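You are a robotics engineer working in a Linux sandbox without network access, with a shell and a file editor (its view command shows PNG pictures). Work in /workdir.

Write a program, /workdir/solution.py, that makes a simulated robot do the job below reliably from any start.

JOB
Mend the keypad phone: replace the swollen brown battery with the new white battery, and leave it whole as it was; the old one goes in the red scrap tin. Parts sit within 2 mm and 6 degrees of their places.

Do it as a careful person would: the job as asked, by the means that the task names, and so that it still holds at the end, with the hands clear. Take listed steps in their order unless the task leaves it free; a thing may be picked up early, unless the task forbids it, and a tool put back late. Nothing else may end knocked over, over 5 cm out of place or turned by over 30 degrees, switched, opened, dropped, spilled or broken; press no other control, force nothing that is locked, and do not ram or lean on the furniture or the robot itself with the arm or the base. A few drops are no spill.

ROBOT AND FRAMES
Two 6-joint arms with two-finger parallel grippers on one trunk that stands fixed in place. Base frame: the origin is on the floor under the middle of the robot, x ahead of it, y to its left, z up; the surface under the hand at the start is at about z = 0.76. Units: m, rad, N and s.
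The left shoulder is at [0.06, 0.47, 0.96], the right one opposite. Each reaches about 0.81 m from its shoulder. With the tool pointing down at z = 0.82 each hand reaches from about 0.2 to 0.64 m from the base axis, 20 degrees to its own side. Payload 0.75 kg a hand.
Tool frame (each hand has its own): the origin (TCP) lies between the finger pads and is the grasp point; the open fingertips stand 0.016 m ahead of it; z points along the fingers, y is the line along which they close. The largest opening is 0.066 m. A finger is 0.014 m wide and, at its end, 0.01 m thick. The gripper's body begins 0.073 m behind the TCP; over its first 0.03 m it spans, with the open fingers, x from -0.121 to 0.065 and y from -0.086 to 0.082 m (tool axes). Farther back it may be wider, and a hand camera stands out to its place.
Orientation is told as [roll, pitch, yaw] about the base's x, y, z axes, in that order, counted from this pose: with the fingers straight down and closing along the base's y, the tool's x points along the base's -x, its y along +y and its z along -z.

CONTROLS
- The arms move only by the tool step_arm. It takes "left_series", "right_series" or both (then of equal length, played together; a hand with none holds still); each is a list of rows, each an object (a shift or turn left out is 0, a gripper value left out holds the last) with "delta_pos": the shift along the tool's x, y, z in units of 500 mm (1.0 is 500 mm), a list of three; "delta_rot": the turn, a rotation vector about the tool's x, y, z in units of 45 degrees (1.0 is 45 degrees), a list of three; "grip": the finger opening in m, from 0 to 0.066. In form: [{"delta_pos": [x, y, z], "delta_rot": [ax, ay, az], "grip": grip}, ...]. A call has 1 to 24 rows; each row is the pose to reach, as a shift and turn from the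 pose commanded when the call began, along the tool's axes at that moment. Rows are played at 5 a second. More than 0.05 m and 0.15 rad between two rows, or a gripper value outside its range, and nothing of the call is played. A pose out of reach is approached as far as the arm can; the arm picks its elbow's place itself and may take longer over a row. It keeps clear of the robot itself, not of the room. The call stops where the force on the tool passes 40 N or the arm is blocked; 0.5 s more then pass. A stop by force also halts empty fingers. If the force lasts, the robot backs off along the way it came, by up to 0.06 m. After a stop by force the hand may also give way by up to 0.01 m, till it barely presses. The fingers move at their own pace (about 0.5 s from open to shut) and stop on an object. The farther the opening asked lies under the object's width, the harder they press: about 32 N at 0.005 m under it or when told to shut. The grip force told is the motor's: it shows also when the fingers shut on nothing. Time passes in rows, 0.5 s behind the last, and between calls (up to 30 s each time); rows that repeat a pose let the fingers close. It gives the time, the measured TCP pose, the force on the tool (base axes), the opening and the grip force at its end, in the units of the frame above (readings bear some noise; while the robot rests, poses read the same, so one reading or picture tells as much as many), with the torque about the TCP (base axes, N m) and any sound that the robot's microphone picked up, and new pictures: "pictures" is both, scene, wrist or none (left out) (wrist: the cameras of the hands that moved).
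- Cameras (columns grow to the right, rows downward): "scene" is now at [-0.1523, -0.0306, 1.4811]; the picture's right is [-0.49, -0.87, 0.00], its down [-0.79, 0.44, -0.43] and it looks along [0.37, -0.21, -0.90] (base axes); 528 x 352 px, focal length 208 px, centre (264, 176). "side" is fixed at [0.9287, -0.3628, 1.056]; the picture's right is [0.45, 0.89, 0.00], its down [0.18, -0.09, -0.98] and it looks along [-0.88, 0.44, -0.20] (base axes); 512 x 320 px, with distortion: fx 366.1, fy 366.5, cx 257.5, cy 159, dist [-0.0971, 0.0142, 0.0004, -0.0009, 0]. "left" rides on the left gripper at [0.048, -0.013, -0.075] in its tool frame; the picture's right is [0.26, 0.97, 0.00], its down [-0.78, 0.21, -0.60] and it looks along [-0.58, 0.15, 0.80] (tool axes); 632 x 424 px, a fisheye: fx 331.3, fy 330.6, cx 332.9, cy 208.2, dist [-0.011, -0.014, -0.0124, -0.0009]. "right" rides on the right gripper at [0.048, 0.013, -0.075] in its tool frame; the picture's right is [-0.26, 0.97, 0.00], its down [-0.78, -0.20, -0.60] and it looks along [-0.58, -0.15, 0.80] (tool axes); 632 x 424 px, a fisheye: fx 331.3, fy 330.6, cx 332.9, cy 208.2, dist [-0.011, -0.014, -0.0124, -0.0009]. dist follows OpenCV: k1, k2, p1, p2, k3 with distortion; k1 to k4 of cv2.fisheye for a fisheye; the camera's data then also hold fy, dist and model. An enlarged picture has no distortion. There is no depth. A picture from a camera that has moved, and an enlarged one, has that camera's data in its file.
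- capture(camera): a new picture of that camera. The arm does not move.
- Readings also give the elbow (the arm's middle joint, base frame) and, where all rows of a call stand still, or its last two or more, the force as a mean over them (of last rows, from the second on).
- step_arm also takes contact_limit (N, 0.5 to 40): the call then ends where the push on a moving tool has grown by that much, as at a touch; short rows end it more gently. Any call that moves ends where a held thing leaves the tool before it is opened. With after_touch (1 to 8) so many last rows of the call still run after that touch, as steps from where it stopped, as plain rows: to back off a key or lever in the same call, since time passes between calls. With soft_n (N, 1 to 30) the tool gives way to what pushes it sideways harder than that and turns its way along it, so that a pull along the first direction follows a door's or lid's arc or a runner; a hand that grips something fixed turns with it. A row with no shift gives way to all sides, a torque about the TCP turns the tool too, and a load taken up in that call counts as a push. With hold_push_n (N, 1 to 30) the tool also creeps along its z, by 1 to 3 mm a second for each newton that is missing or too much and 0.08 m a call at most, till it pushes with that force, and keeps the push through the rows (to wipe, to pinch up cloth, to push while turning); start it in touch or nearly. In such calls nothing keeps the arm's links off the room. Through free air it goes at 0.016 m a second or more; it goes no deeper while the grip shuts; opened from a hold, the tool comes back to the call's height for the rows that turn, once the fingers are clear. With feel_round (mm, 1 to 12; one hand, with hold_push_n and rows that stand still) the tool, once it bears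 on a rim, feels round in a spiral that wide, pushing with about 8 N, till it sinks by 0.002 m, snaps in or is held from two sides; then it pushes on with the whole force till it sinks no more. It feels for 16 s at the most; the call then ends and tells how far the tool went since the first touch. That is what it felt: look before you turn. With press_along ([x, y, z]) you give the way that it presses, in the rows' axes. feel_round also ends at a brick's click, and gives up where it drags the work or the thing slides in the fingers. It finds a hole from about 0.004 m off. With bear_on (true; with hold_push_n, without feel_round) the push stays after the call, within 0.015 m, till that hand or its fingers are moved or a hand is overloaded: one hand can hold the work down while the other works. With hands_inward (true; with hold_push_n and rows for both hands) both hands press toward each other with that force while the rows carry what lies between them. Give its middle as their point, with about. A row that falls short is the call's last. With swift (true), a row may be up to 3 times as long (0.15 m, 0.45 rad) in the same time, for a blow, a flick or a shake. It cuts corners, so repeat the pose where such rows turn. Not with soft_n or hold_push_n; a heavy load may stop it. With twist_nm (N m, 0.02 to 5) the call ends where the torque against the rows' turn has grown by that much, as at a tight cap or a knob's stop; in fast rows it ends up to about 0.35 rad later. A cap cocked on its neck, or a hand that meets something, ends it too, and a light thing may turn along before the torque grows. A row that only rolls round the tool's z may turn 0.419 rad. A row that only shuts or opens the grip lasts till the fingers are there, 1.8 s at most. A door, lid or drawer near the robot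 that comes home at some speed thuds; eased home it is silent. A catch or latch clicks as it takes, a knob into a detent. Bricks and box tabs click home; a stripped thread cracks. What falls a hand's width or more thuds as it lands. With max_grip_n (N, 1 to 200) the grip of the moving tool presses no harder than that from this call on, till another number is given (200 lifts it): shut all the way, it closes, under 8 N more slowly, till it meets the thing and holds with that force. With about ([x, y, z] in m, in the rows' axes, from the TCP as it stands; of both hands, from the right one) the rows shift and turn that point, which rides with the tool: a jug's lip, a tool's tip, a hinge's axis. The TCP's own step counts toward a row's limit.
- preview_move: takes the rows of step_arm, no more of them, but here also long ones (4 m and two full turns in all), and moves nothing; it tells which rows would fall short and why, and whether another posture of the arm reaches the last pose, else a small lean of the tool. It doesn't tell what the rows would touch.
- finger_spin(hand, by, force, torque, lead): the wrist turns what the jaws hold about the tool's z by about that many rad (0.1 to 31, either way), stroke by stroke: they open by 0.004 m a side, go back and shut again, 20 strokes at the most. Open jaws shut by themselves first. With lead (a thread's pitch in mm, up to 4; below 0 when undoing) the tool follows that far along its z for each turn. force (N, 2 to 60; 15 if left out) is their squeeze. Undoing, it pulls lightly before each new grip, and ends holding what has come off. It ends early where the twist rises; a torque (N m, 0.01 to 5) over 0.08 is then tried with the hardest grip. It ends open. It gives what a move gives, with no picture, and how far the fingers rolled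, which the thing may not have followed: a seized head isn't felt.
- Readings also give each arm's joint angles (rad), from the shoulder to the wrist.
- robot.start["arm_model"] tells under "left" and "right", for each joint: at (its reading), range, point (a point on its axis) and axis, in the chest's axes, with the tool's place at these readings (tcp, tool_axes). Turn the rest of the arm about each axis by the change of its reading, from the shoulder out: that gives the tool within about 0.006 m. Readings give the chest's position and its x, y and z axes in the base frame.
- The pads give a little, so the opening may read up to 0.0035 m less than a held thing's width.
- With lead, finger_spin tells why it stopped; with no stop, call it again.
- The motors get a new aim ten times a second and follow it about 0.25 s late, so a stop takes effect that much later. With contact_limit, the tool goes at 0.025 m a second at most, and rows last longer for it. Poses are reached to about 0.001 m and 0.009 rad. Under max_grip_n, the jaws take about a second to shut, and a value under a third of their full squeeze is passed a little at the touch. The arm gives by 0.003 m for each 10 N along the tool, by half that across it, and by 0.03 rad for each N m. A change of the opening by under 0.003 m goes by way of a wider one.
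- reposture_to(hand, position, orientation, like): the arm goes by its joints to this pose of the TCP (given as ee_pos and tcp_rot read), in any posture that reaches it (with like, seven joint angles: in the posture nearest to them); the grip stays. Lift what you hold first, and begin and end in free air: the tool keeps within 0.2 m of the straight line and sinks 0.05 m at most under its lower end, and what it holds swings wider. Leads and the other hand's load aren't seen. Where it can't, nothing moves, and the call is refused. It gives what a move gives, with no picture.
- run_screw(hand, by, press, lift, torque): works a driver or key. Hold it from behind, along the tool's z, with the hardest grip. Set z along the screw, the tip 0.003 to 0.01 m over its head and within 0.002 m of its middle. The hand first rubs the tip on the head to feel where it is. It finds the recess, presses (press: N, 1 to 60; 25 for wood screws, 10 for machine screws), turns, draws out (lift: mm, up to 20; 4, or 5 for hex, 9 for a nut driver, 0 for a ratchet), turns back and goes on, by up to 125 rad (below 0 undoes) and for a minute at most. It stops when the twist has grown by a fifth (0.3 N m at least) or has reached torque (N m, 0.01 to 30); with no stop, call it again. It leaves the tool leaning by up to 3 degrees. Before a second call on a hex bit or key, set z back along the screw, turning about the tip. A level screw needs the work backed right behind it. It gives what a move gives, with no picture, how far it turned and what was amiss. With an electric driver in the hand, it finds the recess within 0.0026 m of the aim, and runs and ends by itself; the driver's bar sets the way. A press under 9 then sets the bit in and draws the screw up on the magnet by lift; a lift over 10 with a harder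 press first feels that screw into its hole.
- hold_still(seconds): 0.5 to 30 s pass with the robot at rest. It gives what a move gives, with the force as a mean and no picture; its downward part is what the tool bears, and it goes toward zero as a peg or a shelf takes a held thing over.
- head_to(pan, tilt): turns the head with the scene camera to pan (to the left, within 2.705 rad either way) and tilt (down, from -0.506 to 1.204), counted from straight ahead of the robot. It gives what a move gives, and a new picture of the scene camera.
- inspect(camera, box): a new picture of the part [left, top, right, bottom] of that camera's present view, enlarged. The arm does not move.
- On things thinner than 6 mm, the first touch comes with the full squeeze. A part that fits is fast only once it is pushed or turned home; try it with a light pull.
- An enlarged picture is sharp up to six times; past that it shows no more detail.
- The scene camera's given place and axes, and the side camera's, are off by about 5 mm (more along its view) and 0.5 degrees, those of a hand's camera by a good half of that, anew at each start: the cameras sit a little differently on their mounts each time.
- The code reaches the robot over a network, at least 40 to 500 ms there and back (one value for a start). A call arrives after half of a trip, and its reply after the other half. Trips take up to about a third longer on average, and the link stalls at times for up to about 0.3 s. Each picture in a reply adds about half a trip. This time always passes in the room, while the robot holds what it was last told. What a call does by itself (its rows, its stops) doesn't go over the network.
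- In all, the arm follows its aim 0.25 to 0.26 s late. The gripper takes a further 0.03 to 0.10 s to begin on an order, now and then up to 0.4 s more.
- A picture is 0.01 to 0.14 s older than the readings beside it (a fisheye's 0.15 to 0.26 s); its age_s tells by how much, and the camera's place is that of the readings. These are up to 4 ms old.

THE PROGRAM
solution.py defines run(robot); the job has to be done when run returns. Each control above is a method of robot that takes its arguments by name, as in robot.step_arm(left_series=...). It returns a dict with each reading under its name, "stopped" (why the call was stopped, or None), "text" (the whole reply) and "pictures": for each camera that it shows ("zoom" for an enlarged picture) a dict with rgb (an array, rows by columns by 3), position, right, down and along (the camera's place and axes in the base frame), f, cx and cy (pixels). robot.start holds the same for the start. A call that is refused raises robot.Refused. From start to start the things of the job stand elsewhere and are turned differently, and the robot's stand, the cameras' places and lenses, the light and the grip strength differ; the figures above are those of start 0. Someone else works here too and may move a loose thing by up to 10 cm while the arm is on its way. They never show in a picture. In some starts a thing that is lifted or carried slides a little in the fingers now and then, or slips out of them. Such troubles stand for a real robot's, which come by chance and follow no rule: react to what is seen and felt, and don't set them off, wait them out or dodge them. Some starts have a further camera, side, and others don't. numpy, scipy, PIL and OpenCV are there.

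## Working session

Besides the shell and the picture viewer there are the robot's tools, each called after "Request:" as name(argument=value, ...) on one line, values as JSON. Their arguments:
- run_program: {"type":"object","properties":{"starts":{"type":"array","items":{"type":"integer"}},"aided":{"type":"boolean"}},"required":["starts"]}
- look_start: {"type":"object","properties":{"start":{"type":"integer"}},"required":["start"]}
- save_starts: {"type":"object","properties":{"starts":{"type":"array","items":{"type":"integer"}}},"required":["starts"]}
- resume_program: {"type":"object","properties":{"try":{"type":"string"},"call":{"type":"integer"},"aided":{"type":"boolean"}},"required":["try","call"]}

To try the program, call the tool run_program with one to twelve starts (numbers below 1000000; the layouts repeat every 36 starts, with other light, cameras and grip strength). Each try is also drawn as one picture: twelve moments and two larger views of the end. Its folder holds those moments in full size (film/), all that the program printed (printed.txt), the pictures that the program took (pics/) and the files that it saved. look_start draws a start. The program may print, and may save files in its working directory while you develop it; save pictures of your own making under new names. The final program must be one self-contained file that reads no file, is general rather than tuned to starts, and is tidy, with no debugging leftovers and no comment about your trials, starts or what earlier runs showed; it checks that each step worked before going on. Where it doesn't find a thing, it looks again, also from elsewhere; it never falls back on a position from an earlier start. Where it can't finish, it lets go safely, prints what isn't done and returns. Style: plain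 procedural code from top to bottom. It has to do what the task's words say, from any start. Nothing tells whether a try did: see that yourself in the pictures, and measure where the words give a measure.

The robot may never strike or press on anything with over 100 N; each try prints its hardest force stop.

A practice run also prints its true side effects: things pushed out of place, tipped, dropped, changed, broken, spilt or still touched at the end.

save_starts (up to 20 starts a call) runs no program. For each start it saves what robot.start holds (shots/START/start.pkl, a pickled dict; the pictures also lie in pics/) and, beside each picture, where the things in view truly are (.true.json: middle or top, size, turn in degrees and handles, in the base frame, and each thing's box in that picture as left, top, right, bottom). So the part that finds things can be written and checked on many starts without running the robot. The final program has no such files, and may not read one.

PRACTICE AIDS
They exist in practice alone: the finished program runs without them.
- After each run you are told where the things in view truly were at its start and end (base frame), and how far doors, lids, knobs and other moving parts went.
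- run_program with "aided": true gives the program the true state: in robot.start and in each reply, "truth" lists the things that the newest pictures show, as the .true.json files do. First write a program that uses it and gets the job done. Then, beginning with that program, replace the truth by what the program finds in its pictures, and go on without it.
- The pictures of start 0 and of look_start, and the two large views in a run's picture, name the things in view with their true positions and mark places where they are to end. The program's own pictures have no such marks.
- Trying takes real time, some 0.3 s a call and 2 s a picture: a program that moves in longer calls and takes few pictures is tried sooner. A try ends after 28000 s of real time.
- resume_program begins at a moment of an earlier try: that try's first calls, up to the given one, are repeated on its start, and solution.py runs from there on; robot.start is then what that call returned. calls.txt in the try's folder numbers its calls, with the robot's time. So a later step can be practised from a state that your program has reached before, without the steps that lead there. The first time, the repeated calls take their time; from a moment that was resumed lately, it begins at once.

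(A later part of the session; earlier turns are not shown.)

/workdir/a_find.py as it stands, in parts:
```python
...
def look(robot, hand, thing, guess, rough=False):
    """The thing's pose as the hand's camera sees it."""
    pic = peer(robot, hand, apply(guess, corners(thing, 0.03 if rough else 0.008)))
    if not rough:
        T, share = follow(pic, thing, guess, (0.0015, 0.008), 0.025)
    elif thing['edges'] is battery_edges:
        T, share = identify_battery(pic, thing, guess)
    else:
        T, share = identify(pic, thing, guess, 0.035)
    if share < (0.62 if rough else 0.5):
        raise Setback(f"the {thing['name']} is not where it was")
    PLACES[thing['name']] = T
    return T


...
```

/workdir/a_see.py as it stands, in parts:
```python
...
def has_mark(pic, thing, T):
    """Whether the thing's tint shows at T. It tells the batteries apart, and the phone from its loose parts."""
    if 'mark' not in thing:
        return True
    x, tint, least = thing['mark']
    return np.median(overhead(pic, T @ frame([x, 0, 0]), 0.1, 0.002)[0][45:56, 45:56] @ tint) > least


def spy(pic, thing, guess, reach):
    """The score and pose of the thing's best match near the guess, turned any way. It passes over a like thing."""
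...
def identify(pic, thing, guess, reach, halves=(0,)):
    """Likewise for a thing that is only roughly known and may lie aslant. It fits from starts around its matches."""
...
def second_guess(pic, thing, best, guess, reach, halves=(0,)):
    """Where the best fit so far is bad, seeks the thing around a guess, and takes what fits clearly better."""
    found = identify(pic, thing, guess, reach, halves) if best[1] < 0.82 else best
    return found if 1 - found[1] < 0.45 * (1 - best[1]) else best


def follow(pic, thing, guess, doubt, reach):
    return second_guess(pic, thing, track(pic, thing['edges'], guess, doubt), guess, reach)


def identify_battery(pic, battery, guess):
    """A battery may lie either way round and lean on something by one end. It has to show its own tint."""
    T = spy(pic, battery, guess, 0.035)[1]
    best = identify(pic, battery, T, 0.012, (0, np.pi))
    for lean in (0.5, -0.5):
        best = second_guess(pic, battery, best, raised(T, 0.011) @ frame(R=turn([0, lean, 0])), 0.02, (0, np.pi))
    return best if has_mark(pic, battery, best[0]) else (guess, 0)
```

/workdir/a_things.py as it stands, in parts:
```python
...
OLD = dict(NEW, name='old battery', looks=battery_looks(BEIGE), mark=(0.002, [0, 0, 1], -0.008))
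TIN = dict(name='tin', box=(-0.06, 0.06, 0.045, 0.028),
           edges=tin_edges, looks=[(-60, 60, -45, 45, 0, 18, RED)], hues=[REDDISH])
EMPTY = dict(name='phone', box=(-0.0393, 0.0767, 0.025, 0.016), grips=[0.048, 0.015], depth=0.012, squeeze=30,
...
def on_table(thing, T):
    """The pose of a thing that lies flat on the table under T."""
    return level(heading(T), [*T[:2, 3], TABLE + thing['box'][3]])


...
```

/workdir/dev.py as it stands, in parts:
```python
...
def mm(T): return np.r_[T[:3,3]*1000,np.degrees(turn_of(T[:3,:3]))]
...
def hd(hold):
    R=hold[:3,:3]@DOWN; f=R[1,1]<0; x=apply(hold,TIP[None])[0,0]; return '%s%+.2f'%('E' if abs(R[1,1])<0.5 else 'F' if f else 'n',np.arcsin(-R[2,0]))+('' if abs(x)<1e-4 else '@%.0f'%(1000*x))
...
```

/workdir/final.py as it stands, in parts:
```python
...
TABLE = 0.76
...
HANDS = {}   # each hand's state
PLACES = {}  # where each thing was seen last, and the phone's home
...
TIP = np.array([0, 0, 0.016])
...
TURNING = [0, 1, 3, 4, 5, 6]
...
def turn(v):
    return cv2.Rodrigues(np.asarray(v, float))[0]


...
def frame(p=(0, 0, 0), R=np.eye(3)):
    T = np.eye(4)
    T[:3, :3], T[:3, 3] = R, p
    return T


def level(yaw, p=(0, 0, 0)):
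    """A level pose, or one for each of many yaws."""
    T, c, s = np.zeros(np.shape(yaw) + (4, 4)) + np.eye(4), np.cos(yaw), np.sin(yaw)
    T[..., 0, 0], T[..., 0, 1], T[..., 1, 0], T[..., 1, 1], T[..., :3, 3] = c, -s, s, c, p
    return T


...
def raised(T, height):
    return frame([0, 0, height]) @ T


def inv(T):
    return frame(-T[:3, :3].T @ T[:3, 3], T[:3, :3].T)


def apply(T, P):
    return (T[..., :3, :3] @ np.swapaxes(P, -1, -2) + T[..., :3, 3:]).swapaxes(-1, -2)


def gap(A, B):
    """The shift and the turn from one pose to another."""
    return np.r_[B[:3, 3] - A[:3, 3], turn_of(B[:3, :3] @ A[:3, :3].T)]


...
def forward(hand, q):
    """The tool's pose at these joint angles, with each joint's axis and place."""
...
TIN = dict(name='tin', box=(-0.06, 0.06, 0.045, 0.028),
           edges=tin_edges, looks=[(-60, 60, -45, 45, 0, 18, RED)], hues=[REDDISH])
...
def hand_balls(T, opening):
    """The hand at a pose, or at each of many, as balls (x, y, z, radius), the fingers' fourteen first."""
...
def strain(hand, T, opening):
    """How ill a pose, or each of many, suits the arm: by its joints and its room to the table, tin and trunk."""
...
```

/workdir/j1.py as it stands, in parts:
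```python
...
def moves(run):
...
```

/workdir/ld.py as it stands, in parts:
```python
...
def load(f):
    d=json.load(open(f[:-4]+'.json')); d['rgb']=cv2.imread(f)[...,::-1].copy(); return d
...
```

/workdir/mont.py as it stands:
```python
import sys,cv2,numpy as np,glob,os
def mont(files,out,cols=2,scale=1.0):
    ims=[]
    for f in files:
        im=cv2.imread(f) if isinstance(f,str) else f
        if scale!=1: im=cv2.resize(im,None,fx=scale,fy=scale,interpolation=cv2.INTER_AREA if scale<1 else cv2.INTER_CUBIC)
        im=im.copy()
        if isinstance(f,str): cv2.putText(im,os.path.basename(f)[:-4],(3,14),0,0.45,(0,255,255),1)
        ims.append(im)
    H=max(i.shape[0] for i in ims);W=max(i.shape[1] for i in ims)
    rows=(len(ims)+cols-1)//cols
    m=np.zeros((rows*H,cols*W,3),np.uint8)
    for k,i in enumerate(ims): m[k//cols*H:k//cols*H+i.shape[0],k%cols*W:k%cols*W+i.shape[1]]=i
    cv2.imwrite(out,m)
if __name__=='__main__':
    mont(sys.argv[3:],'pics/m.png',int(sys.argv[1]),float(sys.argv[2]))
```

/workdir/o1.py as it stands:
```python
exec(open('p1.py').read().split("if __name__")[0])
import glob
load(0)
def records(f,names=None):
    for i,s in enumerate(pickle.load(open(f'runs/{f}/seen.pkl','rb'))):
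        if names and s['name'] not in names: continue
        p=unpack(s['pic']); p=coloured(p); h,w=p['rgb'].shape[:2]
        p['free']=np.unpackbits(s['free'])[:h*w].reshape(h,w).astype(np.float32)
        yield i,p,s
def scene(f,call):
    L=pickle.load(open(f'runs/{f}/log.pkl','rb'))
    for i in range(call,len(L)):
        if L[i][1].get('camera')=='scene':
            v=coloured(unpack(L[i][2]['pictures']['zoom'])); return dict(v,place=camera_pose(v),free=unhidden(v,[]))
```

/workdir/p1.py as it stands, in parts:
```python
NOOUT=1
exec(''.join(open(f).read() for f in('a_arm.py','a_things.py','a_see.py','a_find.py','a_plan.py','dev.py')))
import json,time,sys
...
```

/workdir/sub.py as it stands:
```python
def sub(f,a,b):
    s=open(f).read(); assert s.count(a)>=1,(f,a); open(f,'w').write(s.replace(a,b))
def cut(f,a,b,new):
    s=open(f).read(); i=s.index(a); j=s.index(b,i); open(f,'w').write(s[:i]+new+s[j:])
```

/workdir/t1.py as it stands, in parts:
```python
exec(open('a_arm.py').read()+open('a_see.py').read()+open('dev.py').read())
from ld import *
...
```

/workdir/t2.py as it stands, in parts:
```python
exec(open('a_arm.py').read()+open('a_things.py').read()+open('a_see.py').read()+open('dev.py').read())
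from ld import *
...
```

View /workdir/pics/m.png

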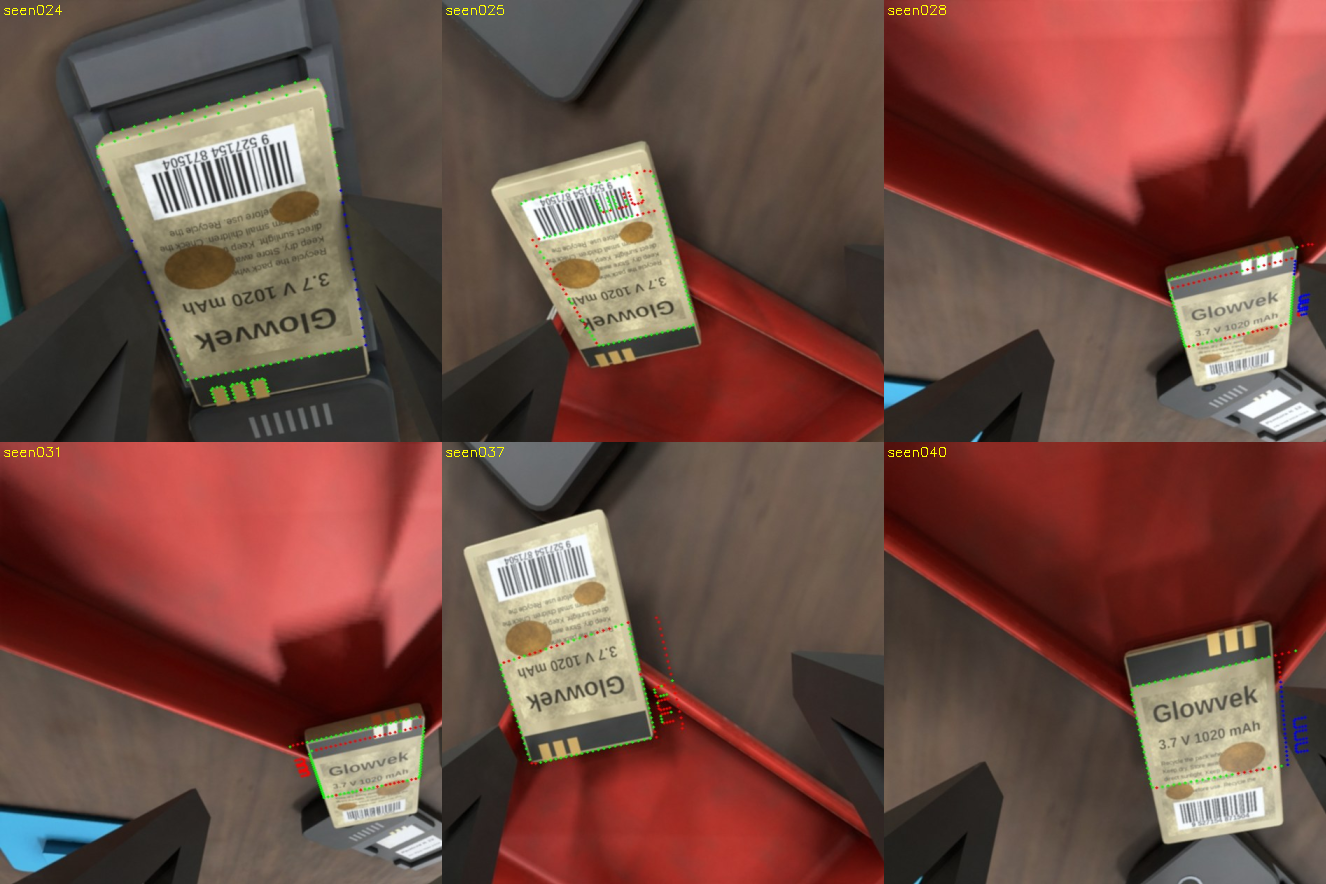

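```bash
cd /workdir && export OMP_NUM_THREADS=1 && cat > ed.py <<'E'
from sub import sub,cut
s=open('a_see.py').read()
i=s.index('def identify_battery')
s=s[:i]+'''def make_out(pic, thing, guess):
    """Also allows for a loose part on the tin's rim or leaning by one end, and for a battery turned any way."""
    is_battery = thing['edges'] is battery_edges
    halves = (0, np.pi) if is_battery else (0,)
    if is_battery:
        best = identify(pic, thing, spy(pic, thing, guess, 0.035)[1], 0.012, halves)
    else:
        best = identify(pic, thing, guess, 0.035)
    if thing['loose']:
        for height, lean in ((0.028, 0), (0.011, 0.5), (0.011, -0.5)):
            T = raised(on_table(thing, guess), height) @ frame(R=turn([0, lean, 0]))
            best = second_guess(pic, thing, best, T, 0.045, halves)
    return (guess, 0) if is_battery and not has_mark(pic, thing, best[0]) else best
'''
open('a_see.py','w').write(s)
sub('a_find.py','''    if not rough:
        T, share = follow(pic, thing, guess, (0.0015, 0.008), 0.025)
    elif thing['edges'] is battery_edges:
        T, share = identify_battery(pic, thing, guess)
    else:
        T, share = identify(pic, thing, guess, 0.035)
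''','''    T, share = make_out(pic, thing, guess) if rough else follow(pic, thing, guess, (0.0015, 0.008), 0.025)
''')
sub('a_things.py',"TIN = dict(name='tin', box=(-0.06, 0.06, 0.045, 0.028),\n","TIN = dict(name='tin', box=(-0.06, 0.06, 0.045, 0.028), loose=False,\n")
E
python3 ed.py; cat > q6.py <<'E'
exec(open('o1.py').read())
def log(*a): pass
last=None
for run,g,lo,hi in (('048_start77',level(np.radians(-60),[0.465,-0.149,0.7653]),25,99),('046_start50',level(np.radians(-144),[0.433,-0.192,0.7653]),22,26)):
  for i,p,s in records(run):
    if lo<=i<hi and s['call']!=last:
        last=s['call']
        t0=time.time(); T,sh=make_out(p,OLD,g); print(i,round(s['share'],2),round(sh,2),mm(T),round(time.time()-t0,1))
E
python3 q6.py
```

```text
25 0.72 0.99 [ 437.5  -140.26  792.9    -1.01   -0.65  -61.86] 3.4
28 0.63 1.0 [ 437.38 -138.61  793.76   -0.97    0.55  -61.56] 3.8
31 0.52 1.0 [ 437.19 -139.2   793.55   -1.1     0.77  -61.38] 3.2
34 0.66 1.0 [ 437.63 -138.32  794.12   -0.86    0.69  -61.45] 3.2
37 0.53 0.99 [ 436.92 -138.73  793.4    -0.73    0.08  -61.35] 3.9
40 0.73 0.98 [ 437.   -139.29  792.99   -0.16    0.32  -61.87] 4.5
43 0.45 0.99 [ 438.64 -139.69  792.44    0.05   -0.09  -62.01] 4.6
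46 0.58 0.99 [ 436.95 -138.52  793.51   -0.85    0.02  -61.3 ] 3.2
49 0.63 0.99 [ 438.21 -138.75  793.29   -0.59   -0.71  -61.74] 3.9
52 0.8 0.98 [ 438.19 -139.79  792.31   -0.05   -0.05  -62.  ] 3.2
55 0.62 0.99 [ 437.61 -139.19  793.13   -0.93   -0.21  -61.72] 3.3
58 0.65 1.0 [ 436.87 -138.86  792.69   -0.96    0.64  -61.57] 3.2
61 0.69 1.0 [ 437.06 -138.77  793.51   -1.04    0.74  -61.39] 3.5
64 0.53 0.99 [ 436.97 -138.93  792.74   -0.89    0.51  -61.79] 3.5
67 0.59 0.99 [ 437.51 -139.73  792.99   -0.92   -0.19  -61.79] 3.3
22 0.57 0.87 [ 449.49 -185.39  780.53   32.32   17.04 -133.08] 5.1
23 0.57 0.87 [ 449.93 -184.79  780.44   32.37   17.13 -133.08] 5.5
24 0.53 0.91 [ 449.16 -183.86  779.2    32.69   15.61 -132.13] 8.9
25 0.9 0.9 [ 449.29 -183.32  779.75   32.71   15.54 -132.14] 7.1
```

```bash
cd /workdir && grep -v "spy " runs/048_start50/out.txt | awk '/fit_new_battery call 134/,/close_phone call 215/' | grep -v "truth [ts]" | cut -c1-170
```

```text
fit_new_battery call 134
      truth black keypad phone [0.444, -0.02, 0.768] -83.0 0
      truth new white battery [0.281, -0.121, 0.763] 80.0 0
      truth red scrap tin [0.463, -0.217, 0.774] -39.0 0
   plan new battery stop 0.549 right n-0.00 [ 350.   -180.     34.33] direct 0.54 right n+0.45
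   seen 37 call 141 EMPTY 0.995 d [-3.97 -9.07  6.44 -2.85  3.54 -6.04]
   seen 38 call 144 BATT 1.0 d [-0.46  0.27 -3.72  0.07 -1.53  0.5 ]
   seen 39 call 146 BATT 1.0 d [-2.38  0.02  0.02  0.42 -0.03 -0.24]
   close right 0.028 [ 3.21 -0.21 -0.91 -0.98 -0.29  0.19]
   seen 40 call 148 BATT 1.0 d [-1.   -0.31  0.4   0.38 -0.01 -0.11]
   close right 0.014 [-0.35 -0.05 -0.64 -0.42 -0.22  0.12]
   seen 41 call 150 BATT 1.0 d [-0.41  0.02  0.22  0.16  0.06 -0.12]
   close right 0 [-0.03 -0.7  -0.7  -0.3   0.08 -0.01]
   seen 42 call 153 BATT 1.0 d [ 0.49  0.    0.71 -0.23 -0.63 -0.24]
   seen 43 call 156 BATT 0.809 d [-0.71 -0.46 -0.38 -0.31  0.88  0.57]
   seen 44 call 156 BATT 1.0 d [ -0.04  -0.07  -5.88   1.07 -15.08   0.23]
   seen 45 call 158 BATT 0.72 d [-0.4  -0.83 -3.91  0.46 -4.64 -0.43]
   seen 46 call 158 BATT 0.948 d [-0.09 -0.08 -1.25 -0.13 -8.2  -0.04]
   seen 47 call 158 EMPTY 0.178 d [ 2.37  2.61 -0.54  0.01 -0.19  0.13]
   seen 48 call 158 EMPTY 0.894 d [ 7.44  6.26 -0.38 -1.3  -0.74 -0.59]
   close right (0.025500000000000002, 0.0115) [-3.34  8.62  4.44 -7.47 -1.51  0.3 ]
   seen 49 call 160 BATT 0.879 d [ 0.07  0.02  0.16 -0.05 -0.34  0.04]
   seen 50 call 160 EMPTY 0.96 d [ 0.69  1.41  0.67 -0.1  -0.33  0.28]
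   close right (0.025500000000000002, 0.0115) [ 4.49  4.93 18.46  0.96 -1.02 -1.06]
   seen 51 call 162 BATT 0.905 d [-0.02 -0.01 -0.21 -0.03 -1.15 -0.01]
   seen 52 call 162 EMPTY 0.96 d [-0.14 -0.66 -0.1  -0.11 -0.12  0.15]
   close right (0.025500000000000002, 0.0115) [ 4.42  6.63 17.84  0.16 -1.2  -0.2 ]
   seen 53 call 164 BATT 0.896 d [ 0.01  0.01  0.07  0.03 -0.16  0.02]
   seen 54 call 164 EMPTY 0.968 d [ 0.55  0.02 -0.46 -0.05 -0.05  0.02]
   close right (0.025500000000000002, 0.0115) [ 5.62  9.45 21.07  1.66 -2.75  0.81]
   seen 55 call 166 BATT 0.905 d [ 0.01  0.    0.01 -0.01 -0.11  0.01]
   seen 56 call 166 EMPTY 0.956 d [-0.56 -0.05 -0.05 -0.13 -0.03  0.04]
   close right (0.025500000000000002, 0.0115) [ 7.03  5.09 20.07  1.34 -0.96 -0.69]
   seen 57 call 168 BATT 0.922 d [-0.    0.01 -0.19 -0.02 -1.81  0.01]
   seen 58 call 168 EMPTY 0.973 d [ 0.85  0.52  0.07  0.   -0.06 -0.07]
   close right (0.025500000000000002, 0.0115) [ 5.85  8.42 19.53 -0.21 -3.31  0.99]
   seen 59 call 170 BATT 0.904 d [ 0.01 -0.    0.05  0.02 -0.11  0.01]
   seen 60 call 170 EMPTY 0.968 d [ 0.1   0.38  0.62 -0.18 -0.03 -0.  ]
   close right (0.025500000000000002, 0.0115) [ 7.59  8.6  22.76  1.7  -3.74  1.  ]
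   seen 61 call 172 BATT 1.0 d [-0.16 -0.09 -1.11 -0.08 -6.7  -0.04]
   seen 62 call 172 EMPTY 0.84 d [-0.19  3.68  0.42  0.45 -0.08 -0.09]
   close right (0.025500000000000002, 0.0115) [ 6.6  -5.99 -2.46 -6.88  2.42 -1.51]
   call 173 step_arm stops so far: 1, the hardest at 47 N | stopped in row 9 (right hand): the force on the tool passed its limit at 47 N (the readings are from after the
SETBACK the right arm stopped short: stopped in row 9 (right hand): the force on the tool passed its limit at 47 N (the readings are from after the stop); the commanded p
fit_new_battery call 173
   call 174 step_arm stops so far: 1, the hardest at 47 N
   call 175 step_arm stops so far: 1, the hardest at 47 N
   lag 0.008 4.057 [-0.3, 0.2, -1.7]
   call 176 step_arm stops so far: 1, the hardest at 47 N
   lag 0.014 4.307 [0.2, 0.6, -1.6]
   call 177 step_arm stops so far: 1, the hardest at 47 N
   lag 0.02 6.759 [1.7, 0.1, 2.7]
   call 178 step_arm stops so far: 1, the hardest at 47 N
   call 179 step_arm stops so far: 1, the hardest at 47 N
   call 180 step_arm stops so far: 1, the hardest at 47 N
   call 181 step_arm stops so far: 1, the hardest at 47 N
   call 182 reposture_to stops so far: 1, the hardest at 47 N
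      truth black keypad phone [0.444, -0.02, 0.768] -83.0 0
      truth new white battery [0.336, -0.185, 0.763] -30.0 0
      truth red scrap tin [0.47, -0.271, 0.774] -13.0 0
   plan new battery stop 0.718 right n-0.00 [ 440.  -150.   -52.5] direct 0.46 right n+0.45
   call 185 step_arm stops so far: 1, the hardest at 47 N
   seen 63 call 186 EMPTY 1.0 d [-4.07 -9.79  5.85 -2.93  3.51 -5.77]
   call 187 step_arm stops so far: 1, the hardest at 47 N
   seen 64 call 188 BATT 1.0 d [0.57 0.28 3.04 0.41 1.25 1.17]
   call 189 step_arm stops so far: 1, the hardest at 47 N
   seen 65 call 190 BATT 1.0 d [ 1.39 -2.38 -0.23 -0.18  0.01 -0.08]
   close right 0.028 [ 0.69  4.24  2.49  0.18 -0.1   0.15]
   call 191 step_arm stops so far: 1, the hardest at 47 N
   seen 66 call 192 BATT 1.0 d [ 1.48 -0.06 -0.65 -0.17 -0.04 -0.18]
   close right 0.014 [-2.32 -0.49 -1.11 -0.13  0.49  0.2 ]
   call 193 step_arm stops so far: 1, the hardest at 47 N
   seen 67 call 194 BATT 1.0 d [ 0.88  1.14  0.63 -0.07 -0.14 -0.15]
   close right 0 [-2.25 -0.38 -0.95  0.03  0.45  0.3 ]
   call 195 step_arm stops so far: 1, the hardest at 47 N
   call 196 step_arm stops so far: 1, the hardest at 47 N
   seen 68 call 197 BATT 1.0 d [ 1.39 -0.01  1.05 -0.14 -0.56 -0.1 ]
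   call 198 step_arm stops so far: 1, the hardest at 47 N
   seen 69 call 199 BATT 1.0 d [ 0.11 -0.01  0.   -0.01 -0.03  0.02]
   call 200 step_arm stops so far: 1, the hardest at 47 N
   seen 70 call 201 BATT 1.0 d [-0.03 -0.01  0.07 -0.02  0.11 -0.02]
   seen 71 call 201 EMPTY 0.964 d [ 4.4   2.58 -0.84 -0.05 -0.44 -0.33]
   close right (0.025500000000000002, 0.0115) [-0.63  5.33  4.14  0.87 -0.36  0.14]
   call 202 step_arm stops so far: 1, the hardest at 47 N
   seen 72 call 203 BATT 1.0 d [ 0.02 -0.01 -0.01  0.08  0.01  0.02]
   seen 73 call 203 EMPTY 0.987 d [-0.39 -0.27 -0.57 -0.08 -0.19  0.06]
   close right (0.025500000000000002, 0.0115) [ 0.26  0.4   1.92  0.17 -0.43 -0.  ]
   call 204 step_arm stops so far: 1, the hardest at 47 N
   seen 74 call 205 BATT 1.0 d [-0.    0.01 -0.    0.01  0.04 -0.03]
   seen 75 call 205 EMPTY 0.972 d [-0.87  1.48  0.31 -0.07 -0.02  0.02]
   seated [-0.17 -0.15  0.53  0.35  0.27  0.03]
   call 206 step_arm stops so far: 1, the hardest at 47 N
fit_new_battery call 206
   call 207 step_arm stops so far: 1, the hardest at 47 N
   call 208 step_arm stops so far: 1, the hardest at 47 N
   call 209 reposture_to stops so far: 1, the hardest at 47 N
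      truth black keypad phone [0.445, -0.018, 0.768] -83.0 0
      truth new white battery [0.442, 0.001, 0.77] -83.0 0
      truth red scrap tin [0.47, -0.271, 0.774] -13.0 0
   call 212 step_arm stops so far: 1, the hardest at 47 N
   seen 76 call 213 open_edges 0.923 d [ -0.2  -10.64   1.74   1.34  -1.1   -0.08]
   call 214 step_arm stops so far: 1, the hardest at 47 N
   seen 77 call 215 open_edges 0.935 d [-0.64 -0.08 -0.41  0.    0.15 -0.01]
   seen 78 call 215 face_edges 1.0 d [ 0.54 -0.36 -0.08 -0.19 -0.71  0.  ]
   sits [ 0.54 -0.36 -0.08 -0.19 -0.71  0.  ] 0.935 1.0
close_phone call 215
```

```bash
cd /workdir && export OMP_NUM_THREADS=1 && ls runs/048_start50/film; cat > q7.py <<'E'
exec(open('o1.py').read())
import os
rows=[]; sl=[]
for d in sorted(glob.glob('runs/0[34]*_start*')):
    if int(d[5:8])<35 or not os.path.exists(d+'/moves.pkl'): continue
    for name,call,learn,first,q,got,bias in pickle.load(open(d+'/moves.pkl','rb')):
        h=HANDS[name]; e=gap(forward(h,q)[0]@frame(TIP),forward(h,got)[0]@frame(TIP))
        rows.append((d[5:],call,learn,*(e[:3]*1000)))
    if os.path.exists(d+'/log.pkl'):
        L=pickle.load(open(d+'/log.pkl','rb')); worst={}
        for i,l in enumerate(L):
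            for n,h in l[3].items():
                if h['load']:
                    e=gap(inv(h['hold']),h['held']); a=np.degrees(np.linalg.norm(e[3:]))
                    k=(h['load'],hd(h['hold']),h['hold'].tobytes())
                    if a>worst.get(k,(0,))[0]: worst[k]=(a,1000*np.linalg.norm(e[:3]),i)
        sl+=[(round(v[0]),round(v[1]),d[5:],v[2],*k[:2]) for k,v in worst.items()]
L=[r for r in rows if r[2]]; z=np.array([r[5] for r in L]); n=np.array([np.linalg.norm(r[3:]) for r in L])
print(len(L),np.percentile(z,[0,1,50,99,99.7]),np.percentile(n,[50,90,99,99.7]))
for r in sorted(L,key=lambda r:-np.linalg.norm(r[3:]))[:25]: print(r[:2],np.round(r[3:],1))
print(len(sl)); [print(s) for s in sorted(sl)[::-1][:30]]
E
python3 q7.py
```

```text
00_0s.png
01_63s.png
02_117s.png
03_188s.png
04_282s.png
05_419s.png
06_614s.png
07_694s.png
08_781s.png
09_920s.png
10_1060s.png
11_1205s.png
3353 [-8.46 -4.53  0.17  6.64 11.34] [ 1.87  3.87  7.51 12.39]
('048_start50', 169) [ 8.1  8.5 23.3]
('048_start50', 163) [ 5.6  8.9 20.5]
('048_start50', 165) [ 7.   5.7 20. ]
('048_start50', 167) [ 6.4  7.4 19.7]
('048_start50', 159) [ 5.9  4.3 18.8]
('048_start50', 161) [ 3.8  6.7 18. ]
('037_start13', 178) [ 7.1  4.9 16.6]
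('037_start13', 199) [ 5.9  3.9 15.9]
('046_start61', 184) [ 2.7 -4.9 13.3]
('046_start61', 199) [ 3.2  4.  13.4]
('048_start50', 171) [10.3 -6.7 -1.5]
('048_start73', 218) [ 2.9 -4.4 10.6]
('046_start54', 97) [ 1.4  3.  11.4]
('048_start73', 202) [ 2.7 -3.7  9.1]
('048_start78', 175) [5.1 1.6 8.6]
('038_start63', 233) [3.  1.7 9.3]
('037_start14', 67) [ 4.1 -4.9  7.5]
('041_start51', 205) [ 2.4 -3.6  8.5]
('046_start54', 110) [2.2 3.7 8.5]
('048_start50', 421) [-1.8  2.2 -8.5]
('036_start27', 52) [2.2 4.7 6.7]
('048_start78', 162) [2.8 2.5 7.4]
('041_start51', 189) [ 2.3 -2.4  7.5]
('041_start48', 291) [-0.9  3.1  7.6]
('041_start48', 333) [1.6 4.5 6.6]
486
(34, 8, '048_start50', 173, 'new battery', 'n+0.45')
(10, 1, '038_start63', 178, 'cover', 'F+0.30')
(9, 2, '048_start75', 245, 'new battery', 'n-0.30')
(8, 1, '037_start23', 168, 'cover', 'n-0.00')
(7, 6, '037_start30', 245, 'new battery', 'n-0.45')
(7, 5, '041_start53', 134, 'old battery', 'n-0.30')
(7, 3, '048_start73', 128, 'new battery', 'n-0.30')
(7, 1, '038_start36', 155, 'cover', 'F+0.45')
(6, 6, '038_start63', 90, 'old battery', 'n-0.30')
(6, 5, '035_start7', 75, 'old battery', 'n-0.30')
(6, 3, '037_start17', 182, 'new battery', 'F-0.15')
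(5, 4, '038_start71', 155, 'new battery', 'n-0.15')
(5, 3, '041_start52', 359, 'cover', 'F-0.45')
(5, 3, '037_start26', 118, 'new battery', 'n-0.30')
(5, 2, '046_start64', 219, 'new battery', 'n-0.15')
(5, 2, '035_start16', 167, 'new battery', 'n-0.30')
(5, 0, '036_start24', 212, 'cover', 'n+0.15')
(4, 6, '048_start73', 87, 'old battery', 'n-0.30')
(4, 4, '048_start75', 87, 'old battery', 'n-0.30')
(4, 4, '038_start49', 149, 'new battery', 'n-0.15')
(4, 4, '036_start27', 128, 'old battery', 'n-0.30')
(4, 4, '035_start15', 68, 'old battery', 'n-0.30')
(4, 3, '037_start27', 101, 'old battery', 'n-0.30')
(4, 1, '037_start27', 241, 'cover', 'F+0.30')
(4, 1, '035_start10', 169, 'cover', 'n-0.00')
(3, 6, '041_start43', 69, 'old battery', 'n-0.30')
(3, 6, '036_start19', 182, 'cover', 'n+0.15')
(3, 4, '048_start76', 85, 'old battery', 'n-0.15')
(3, 4, '038_start49', 120, 'old battery', 'n-0.00')
(3, 4, '037_start32', 65, 'old battery', 'n+0.15')
```

View /workdir/runs/048_start50/film.png

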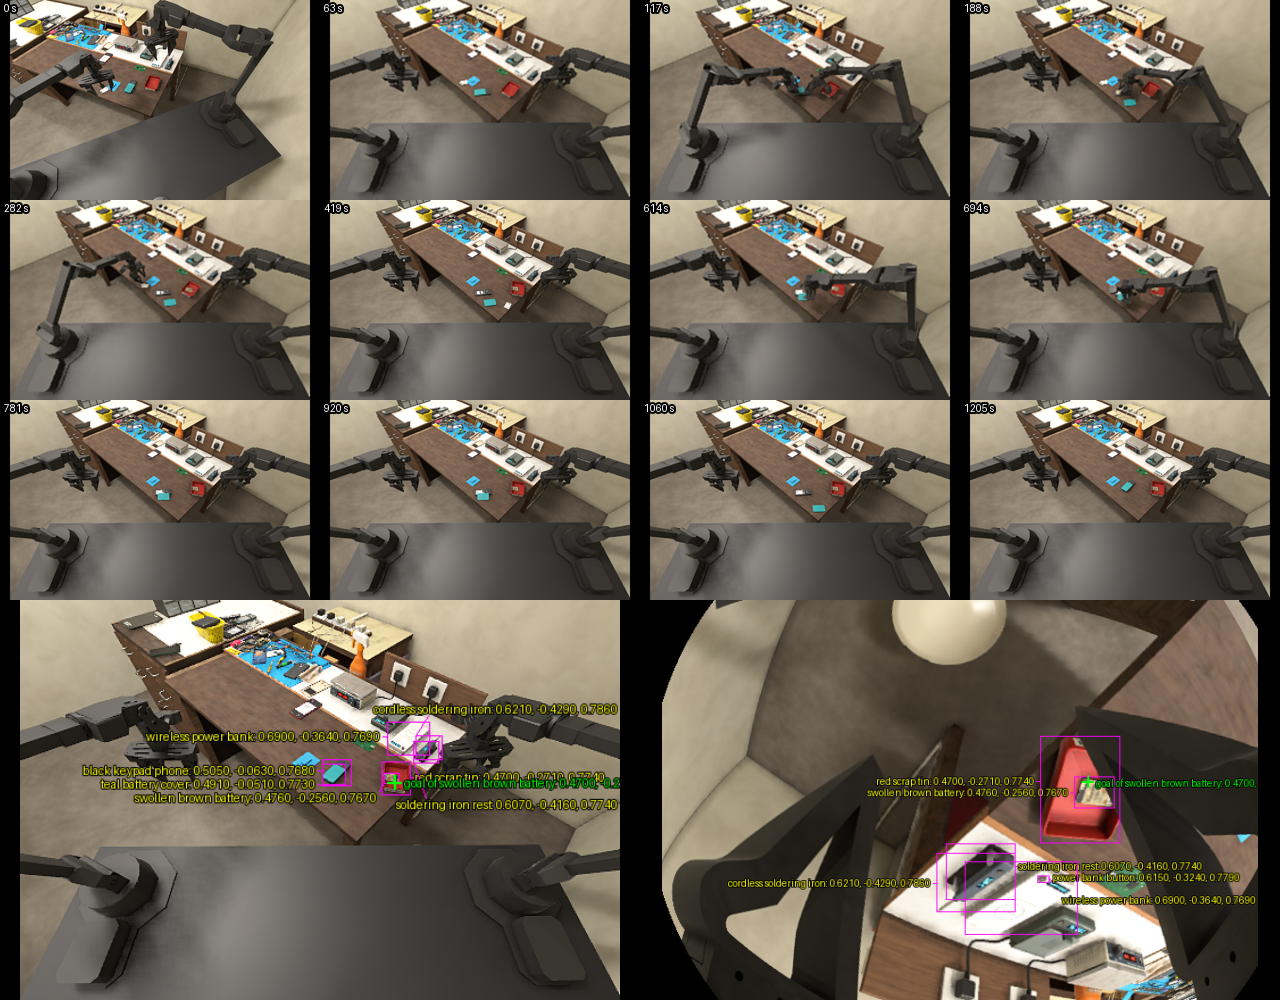

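```bash
cd /workdir && export OMP_NUM_THREADS=1 && cat > q8.py <<'E'
exec(open('o1.py').read())
L=pickle.load(open('runs/048_start50/log.pkl','rb')); h=HANDS['right']
PLACES['tin']=level(np.radians(-39),[0.463,-0.217,0.788])
for i in range(149,176):
    n,k,o,c=L[i]
    if n!='step_arm': continue
    q=np.array(o['right_joint angles'])[TURNING]; T=forward(h,q)[0]; B=hand_balls(T,0.034); P,r=B[:,:3],B[:,3]
    it=apply(inv(PLACES['tin']),P); out=np.abs(it[:,:2])-TIN['box'][1:3]+0.0015
    tw=np.linalg.norm(np.maximum(out,0),axis=-1)+np.minimum(out.max(-1),0)
    print(i,T[:3,3]*1000,'lean %.0f'%np.degrees(np.arccos(-T[2,2])),'table %.0f'%(1000*((P[:,2]-r)[14:].min()-TABLE)),'tin %.0f'%(1000*(np.hypot(tw,np.maximum(it[:,2],0))-r).min()),o['right_contact_force'],'strain %.1f'%strain(h,T,0.034),o.get('heard'))
E
python3 q8.py; python3 mont.py 4 0.6 runs/048_start50/seen042.jpg runs/048_start50/seen044.jpg runs/048_start50/seen046.jpg runs/048_start50/seen050.jpg
```

```text
149 [ 278.76 -115.77  774.79] lean 24 table 52 tin 97 [0.3, 0.2, -0.5] strain 0.0 None
151 [ 279.11 -115.15  775.12] lean 24 table 53 tin 97 [-0.2, -0.7, -0.1] strain 0.0 None
152 [ 281.13 -113.    795.93] lean 24 table 75 tin 110 [3.7, 5.5, -2.0] strain 0.0 None
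154 [377.07 -48.56 803.66] lean 28 table 71 tin 70 [7.3, 7.8, -3.4] strain 0.1 None
155 [449.39  -4.04 806.72] lean 30 table 71 tin 44 [-4.1, -4.9, -1.7] strain 0.0 None
157 [450.34  -9.9  810.5 ] lean 45 table 35 tin 7 [-1.8, -2.1, 0.4] strain 101.1 None
159 [459.48 -15.76 823.09] lean 53 table 25 tin -3 [-1.1, -0.9, 10.3] strain 102.7 None
161 [458.97 -14.04 822.54] lean 54 table 24 tin -4 [-1.5, 1.3, 14.5] strain 102.9 None
163 [460.15 -11.99 824.88] lean 55 table 22 tin -4 [2.3, 7.3, 16.8] strain 103.1 None
165 [461.51 -15.77 823.86] lean 55 table 21 tin -7 [-0.6, 3.7, 23.9] strain 103.4 None
167 [460.8  -13.45 823.45] lean 55 table 21 tin -5 [-3.9, 3.1, 23.9] strain 103.4 None
169 [463.   -13.7  826.74] lean 57 table 19 tin -6 [6.1, 9.6, 28.3] strain 103.8 None
171 [465.87 -28.71 802.87] lean 55 table -0 tin -12 [-4.5, -6.1, 29.3] strain 108.7 None
173 [473.4  -31.78 822.52] lean 63 table 1 tin -14 [-3.0, -1.0, 3.4] strain 208.6 None
174 [ 342.21 -192.69  831.17] lean 25 table 106 tin 57 [1.5, 0.4, 0.5] strain 0.0 None
175 [ 342.33 -191.87  793.18] lean 25 table 68 tin 24 [-0.3, 0.2, -1.7] strain 0.0 None
```

View /workdir/pics/m.png

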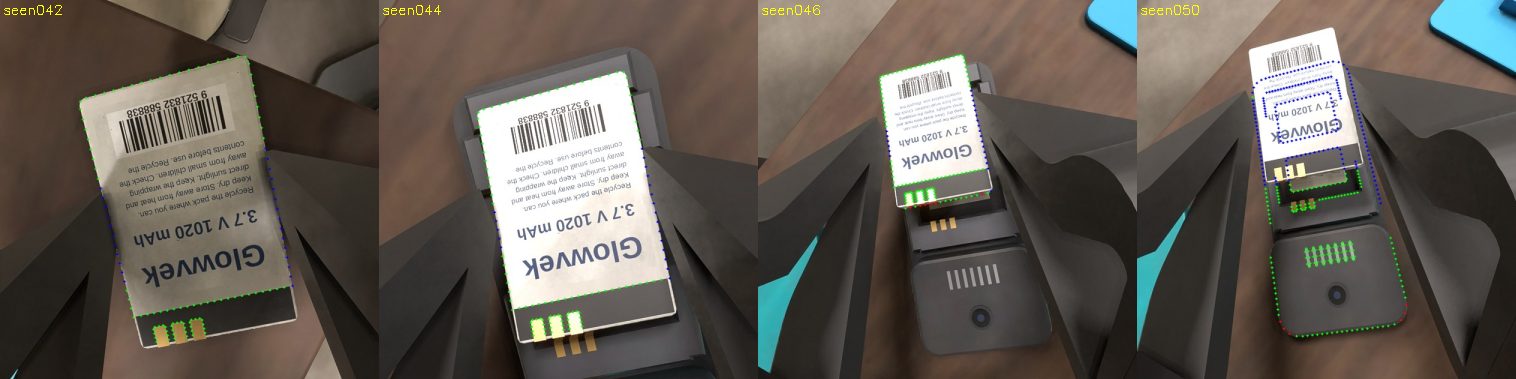

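```bash
cd /workdir && grep -v "spy \|stops so far" runs/048_start50/out.txt | awk '/close_phone call 236/,/close_phone call 411/' | grep -v "truth [rsn]" | grep -v "seen\|close " | cut -c1-190; grep "seen" runs/048_start50/out.txt | awk '$4>236 && $4<411' | grep -n "" | awk '{print $3,$5,$6,$7}' | tr '\n' ';'
```

```text
close_phone call 236
      truth black keypad phone [0.445, -0.018, 0.768] -83.0 0
      truth teal battery cover [0.401, -0.028, 0.772] -88.0 18
   plan cover stop 3.29 right n+0.15 [ 335. -105.  -87.]
SETBACK the fingers do not get down to the cover
close_phone call 252
      truth black keypad phone [0.445, -0.018, 0.768] -83.0 0
      truth teal battery cover [0.401, -0.028, 0.772] -88.0 18
   plan cover stop 3.425 right n+0.15 [ 335. -105.  -87.]
SETBACK the fingers do not get down to the cover
close_phone call 267
      truth black keypad phone [0.445, -0.018, 0.768] -83.0 0
      truth teal battery cover [0.401, -0.028, 0.772] -88.0 18
   plan drag left F+0.30 [419.04 -29.35 768.5   15.91  -9.54 -86.85] [372.84 -48.48 768.5    0.     0.   -87.  ]
close_phone call 282
      truth black keypad phone [0.444, -0.018, 0.768] -83.0 0
      truth teal battery cover [0.401, -0.026, 0.772] -88.0 18
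   plan cover stop 3.549 right F-0.15 [ 335. -105.  -87.]
SETBACK the fingers do not get down to the cover
close_phone call 300
      truth black keypad phone [0.444, -0.018, 0.768] -83.0 0
      truth teal battery cover [0.401, -0.026, 0.772] -88.0 18
   plan drag left F+0.30 [419.09 -27.34 768.5   15.56  -9.12 -86.88] [372.89 -46.48 768.5    0.     0.   -87.  ]
close_phone call 315
      truth black keypad phone [0.444, -0.019, 0.768] -83.0 0
      truth teal battery cover [0.402, -0.025, 0.772] -90.0 18
   plan cover stop 3.597 left F+0.45 [ 335. -105.  -87.]
SETBACK the fingers do not get down to the cover
close_phone call 332
      truth black keypad phone [0.444, -0.019, 0.768] -83.0 0
      truth teal battery cover [0.402, -0.025, 0.772] -90.0 18
   plan drag left F+0.15 [420.49 -26.26 768.5   15.13 -16.69 -87.24] [370.49 -26.26 768.5    0.     0.   -88.49]
close_phone call 347
      truth black keypad phone [0.444, -0.018, 0.768] -84.0 0
      truth teal battery cover [0.402, -0.022, 0.772] -90.0 18
   plan cover stop 3.864 right n+0.45 [ 350.  -105.   -64.5]
SETBACK the cover lies otherwise than it seemed
close_phone call 354
      truth black keypad phone [0.444, -0.018, 0.768] -84.0 0
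      truth teal battery cover [0.402, -0.022, 0.772] -90.0 18
   plan cover stop 3.904 right F-0.00 [ 335.   -105.    -88.69]
SETBACK the fingers do not get down to the cover
close_phone call 369
      truth black keypad phone [0.444, -0.018, 0.768] -84.0 0
      truth teal battery cover [0.402, -0.022, 0.772] -90.0 18
   plan drag left F+0.30 [419.88 -23.44 768.5   15.53  -9.79 -87.91] [373.68 -42.57 768.5    0.     0.   -88.1 ]
close_phone call 384
      truth black keypad phone [0.443, -0.019, 0.768] -84.0 0
      truth teal battery cover [0.402, -0.022, 0.772] -91.0 18
   plan cover stop 4.0 left F+0.45 [ 335. -105.  -90.]
   lag 0.008 1.221 [-6.0, 11.5, 1.6]
   lag 0.014 6.533 [-3.8, 5.5, 3.5]
close_phone call 411
87 244 COVER 0.927;88 246 COVER 0.927;89 248 COVER 0.895;90 250 COVER 0.927;91 252 COVER 0.863;92 259 COVER 0.848;93 261 COVER 0.895;94 263 COVER 0.944;95 265 COVER 0.935;96 267 COVER 0.871;97 274 COVER 0.972;98 277 COVER 0.917;99 279 COVER 0.867;100 290 COVER 0.959;101 292 COVER 0.2;102 292 COVER 0.927;103 294 COVER 0.927;104 296 COVER 0.919;105 298 COVER 0.911;106 300 COVER 0.911;107 307 COVER 0.981;108 310 COVER 0.9;109 312 COVER 0.867;110 322 COVER 0.976;111 324 COVER 0.952;112 326 COVER 0.944;113 328 COVER 0.935;114 330 COVER 0.935;115 332 COVER 0.935;116 339 COVER 0.943;117 342 COVER 0.968;118 344 COVER 0.867;119 354 COVER 0.976;120 361 COVER 0.95;121 363 COVER 0.903;122 365 COVER 0.911;123 367 COVER 0.879;124 369 COVER 0.879;125 376 COVER 0.962;126 379 COVER 0.917;127 381 COVER 0.85;128 391 COVER 0.968;129 393 COVER 0.944;130 395 COVER 0.944;131 397 COVER 0.895;132 399 COVER 0.887;133 401 COVER 0.911;134 403 COVER 0.903;135 406 COVER 0.931;136 406 head_edges 0.096;
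```

```bash
cd /workdir && python3 mont.py 4 0.6 runs/048_start50/seen087.jpg runs/048_start50/seen091.jpg runs/048_start50/seen097.jpg runs/048_start50/seen099.jpg runs/048_start50/seen110.jpg runs/048_start50/seen115.jpg runs/048_start50/seen128.jpg runs/048_start50/seen134.jpg; export OMP_NUM_THREADS=1; cat > q8.py <<'E'
exec(open('o1.py').read())
L=pickle.load(open('runs/048_start50/log.pkl','rb')); h=HANDS['left']
for i in range(275,286):
    n,k,o,c=L[i]
    if n!='step_arm': continue
    q=np.array(o['left_joint angles'])[TURNING]; T=forward(h,q)[0]
    print(i,apply(T,TIP[None])[0]*1000,o['left_contact_force'],o.get('heard'))
E
python3 q8.py
```

```text
275 [421.58 -27.12 809.57] [-0.1, 0.0, -0.2] None
276 [390.89 -34.41 801.96] [0.7, -2.8, -0.4] None
278 [393.64 -36.54 789.79] [-1.3, 2.1, -0.3] None
280 [398.01 -38.3  779.33] [1.8, -3.2, -0.6] None
281 [396.82 -37.04 777.06] [1.1, -2.5, 11.5] None
282 [355.62 -43.12 761.29] [-3.2, 10.8, 4.0] None
283 [356.77 -25.9  823.65] [-0.9, 1.4, -1.8] None
284 [301.7  359.44 967.49] [0.9, 0.0, 1.9] None
```

View /workdir/pics/m.png

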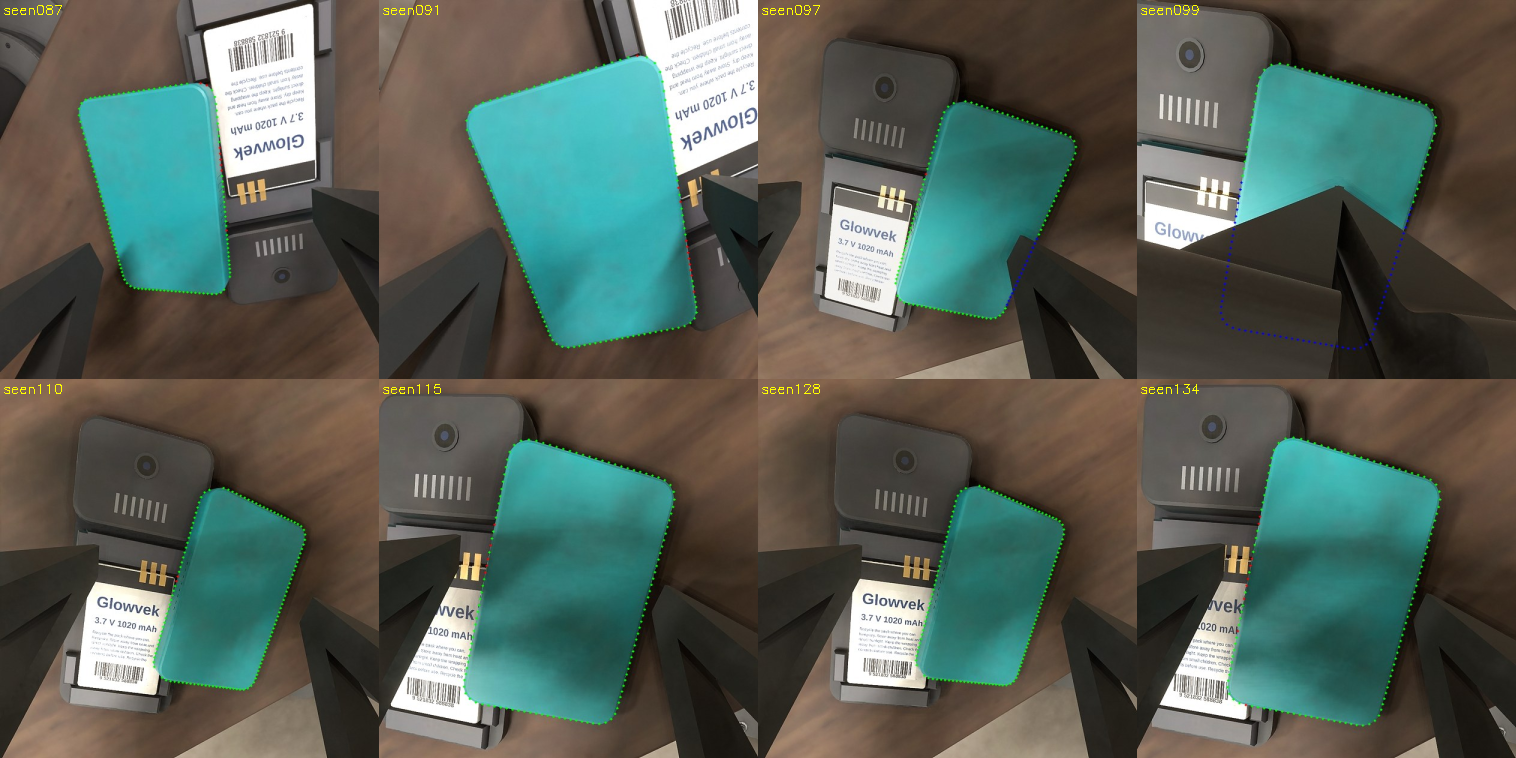

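```bash
cd /workdir && cat > q9.py <<'E'
import glob,re,numpy as np
for f in sorted(glob.glob('runs/04*/out.txt')):
    L=open(f).read().split('\n')
    for i,l in enumerate(L):
        if 'plan drag' in l:
            v=[np.array(x.split(),float) for x in re.findall(r'\[([^\]]*)\]',l)]
            def tr(rng):
                o={}
                for j in rng:
                    m=re.match(r'\s+truth (.*?) \[(.*)\] (\S+) (\d+)',L[j])
                    if m and m[1] not in o: o[m[1]]=(np.array(eval('['+m[2]+']'))*1000,float(m[3]),int(m[4]))
                    if len(o)==5: break
                return o
            a=tr(range(i,-1,-1)); b=tr(range(i,len(L)))
            k=min((n for n in a if 'tin' not in n and 'phone' not in n),key=lambda n:np.linalg.norm(a[n][0][:2]-v[0][:2]))
            if k in b: print(f[5:-8],k[:12],l.split()[2:4],'plan',(v[1]-v[0])[:2].round(),'tilt',a[k][2],'->',b[k][2],'moved',(b[k][0]-a[k][0]).round(),'yaw',a[k][1])
E
python3 q9.py
```

```text
046_start54 swollen brow ['right', 'F+0.15'] plan [46. 19.] tilt 0 -> 0 moved [41. 18.  0.] yaw 69.0
046_start61 teal battery ['right', 'n-0.00'] plan [-35. -35.] tilt 0 -> 0 moved [-29. -33.   0.] yaw -89.0
048_start50 teal battery ['left', 'F+0.30'] plan [-46. -19.] tilt 18 -> 18 moved [0. 2. 0.] yaw -88.0
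048_start50 teal battery ['left', 'F+0.30'] plan [-46. -19.] tilt 18 -> 18 moved [1. 1. 0.] yaw -88.0
048_start50 teal battery ['left', 'F+0.15'] plan [-50.   0.] tilt 18 -> 18 moved [0. 3. 0.] yaw -90.0
048_start50 teal battery ['left', 'F+0.30'] plan [-46. -19.] tilt 18 -> 18 moved [0. 0. 0.] yaw -90.0
048_start69 new white ba ['left', 'F+0.30'] plan [ 0. 50.] tilt 0 -> 0 moved [-7. 52.  0.] yaw -71.0
048_start73 teal battery ['left', 'F-0.30'] plan [-46.  19.] tilt 0 -> 0 moved [-37.  19.   0.] yaw 32.0
048_start78 swollen brow ['left', 'n-0.45'] plan [-50.   0.] tilt 0 -> 0 moved [-42.   6.   0.] yaw -60.0
```

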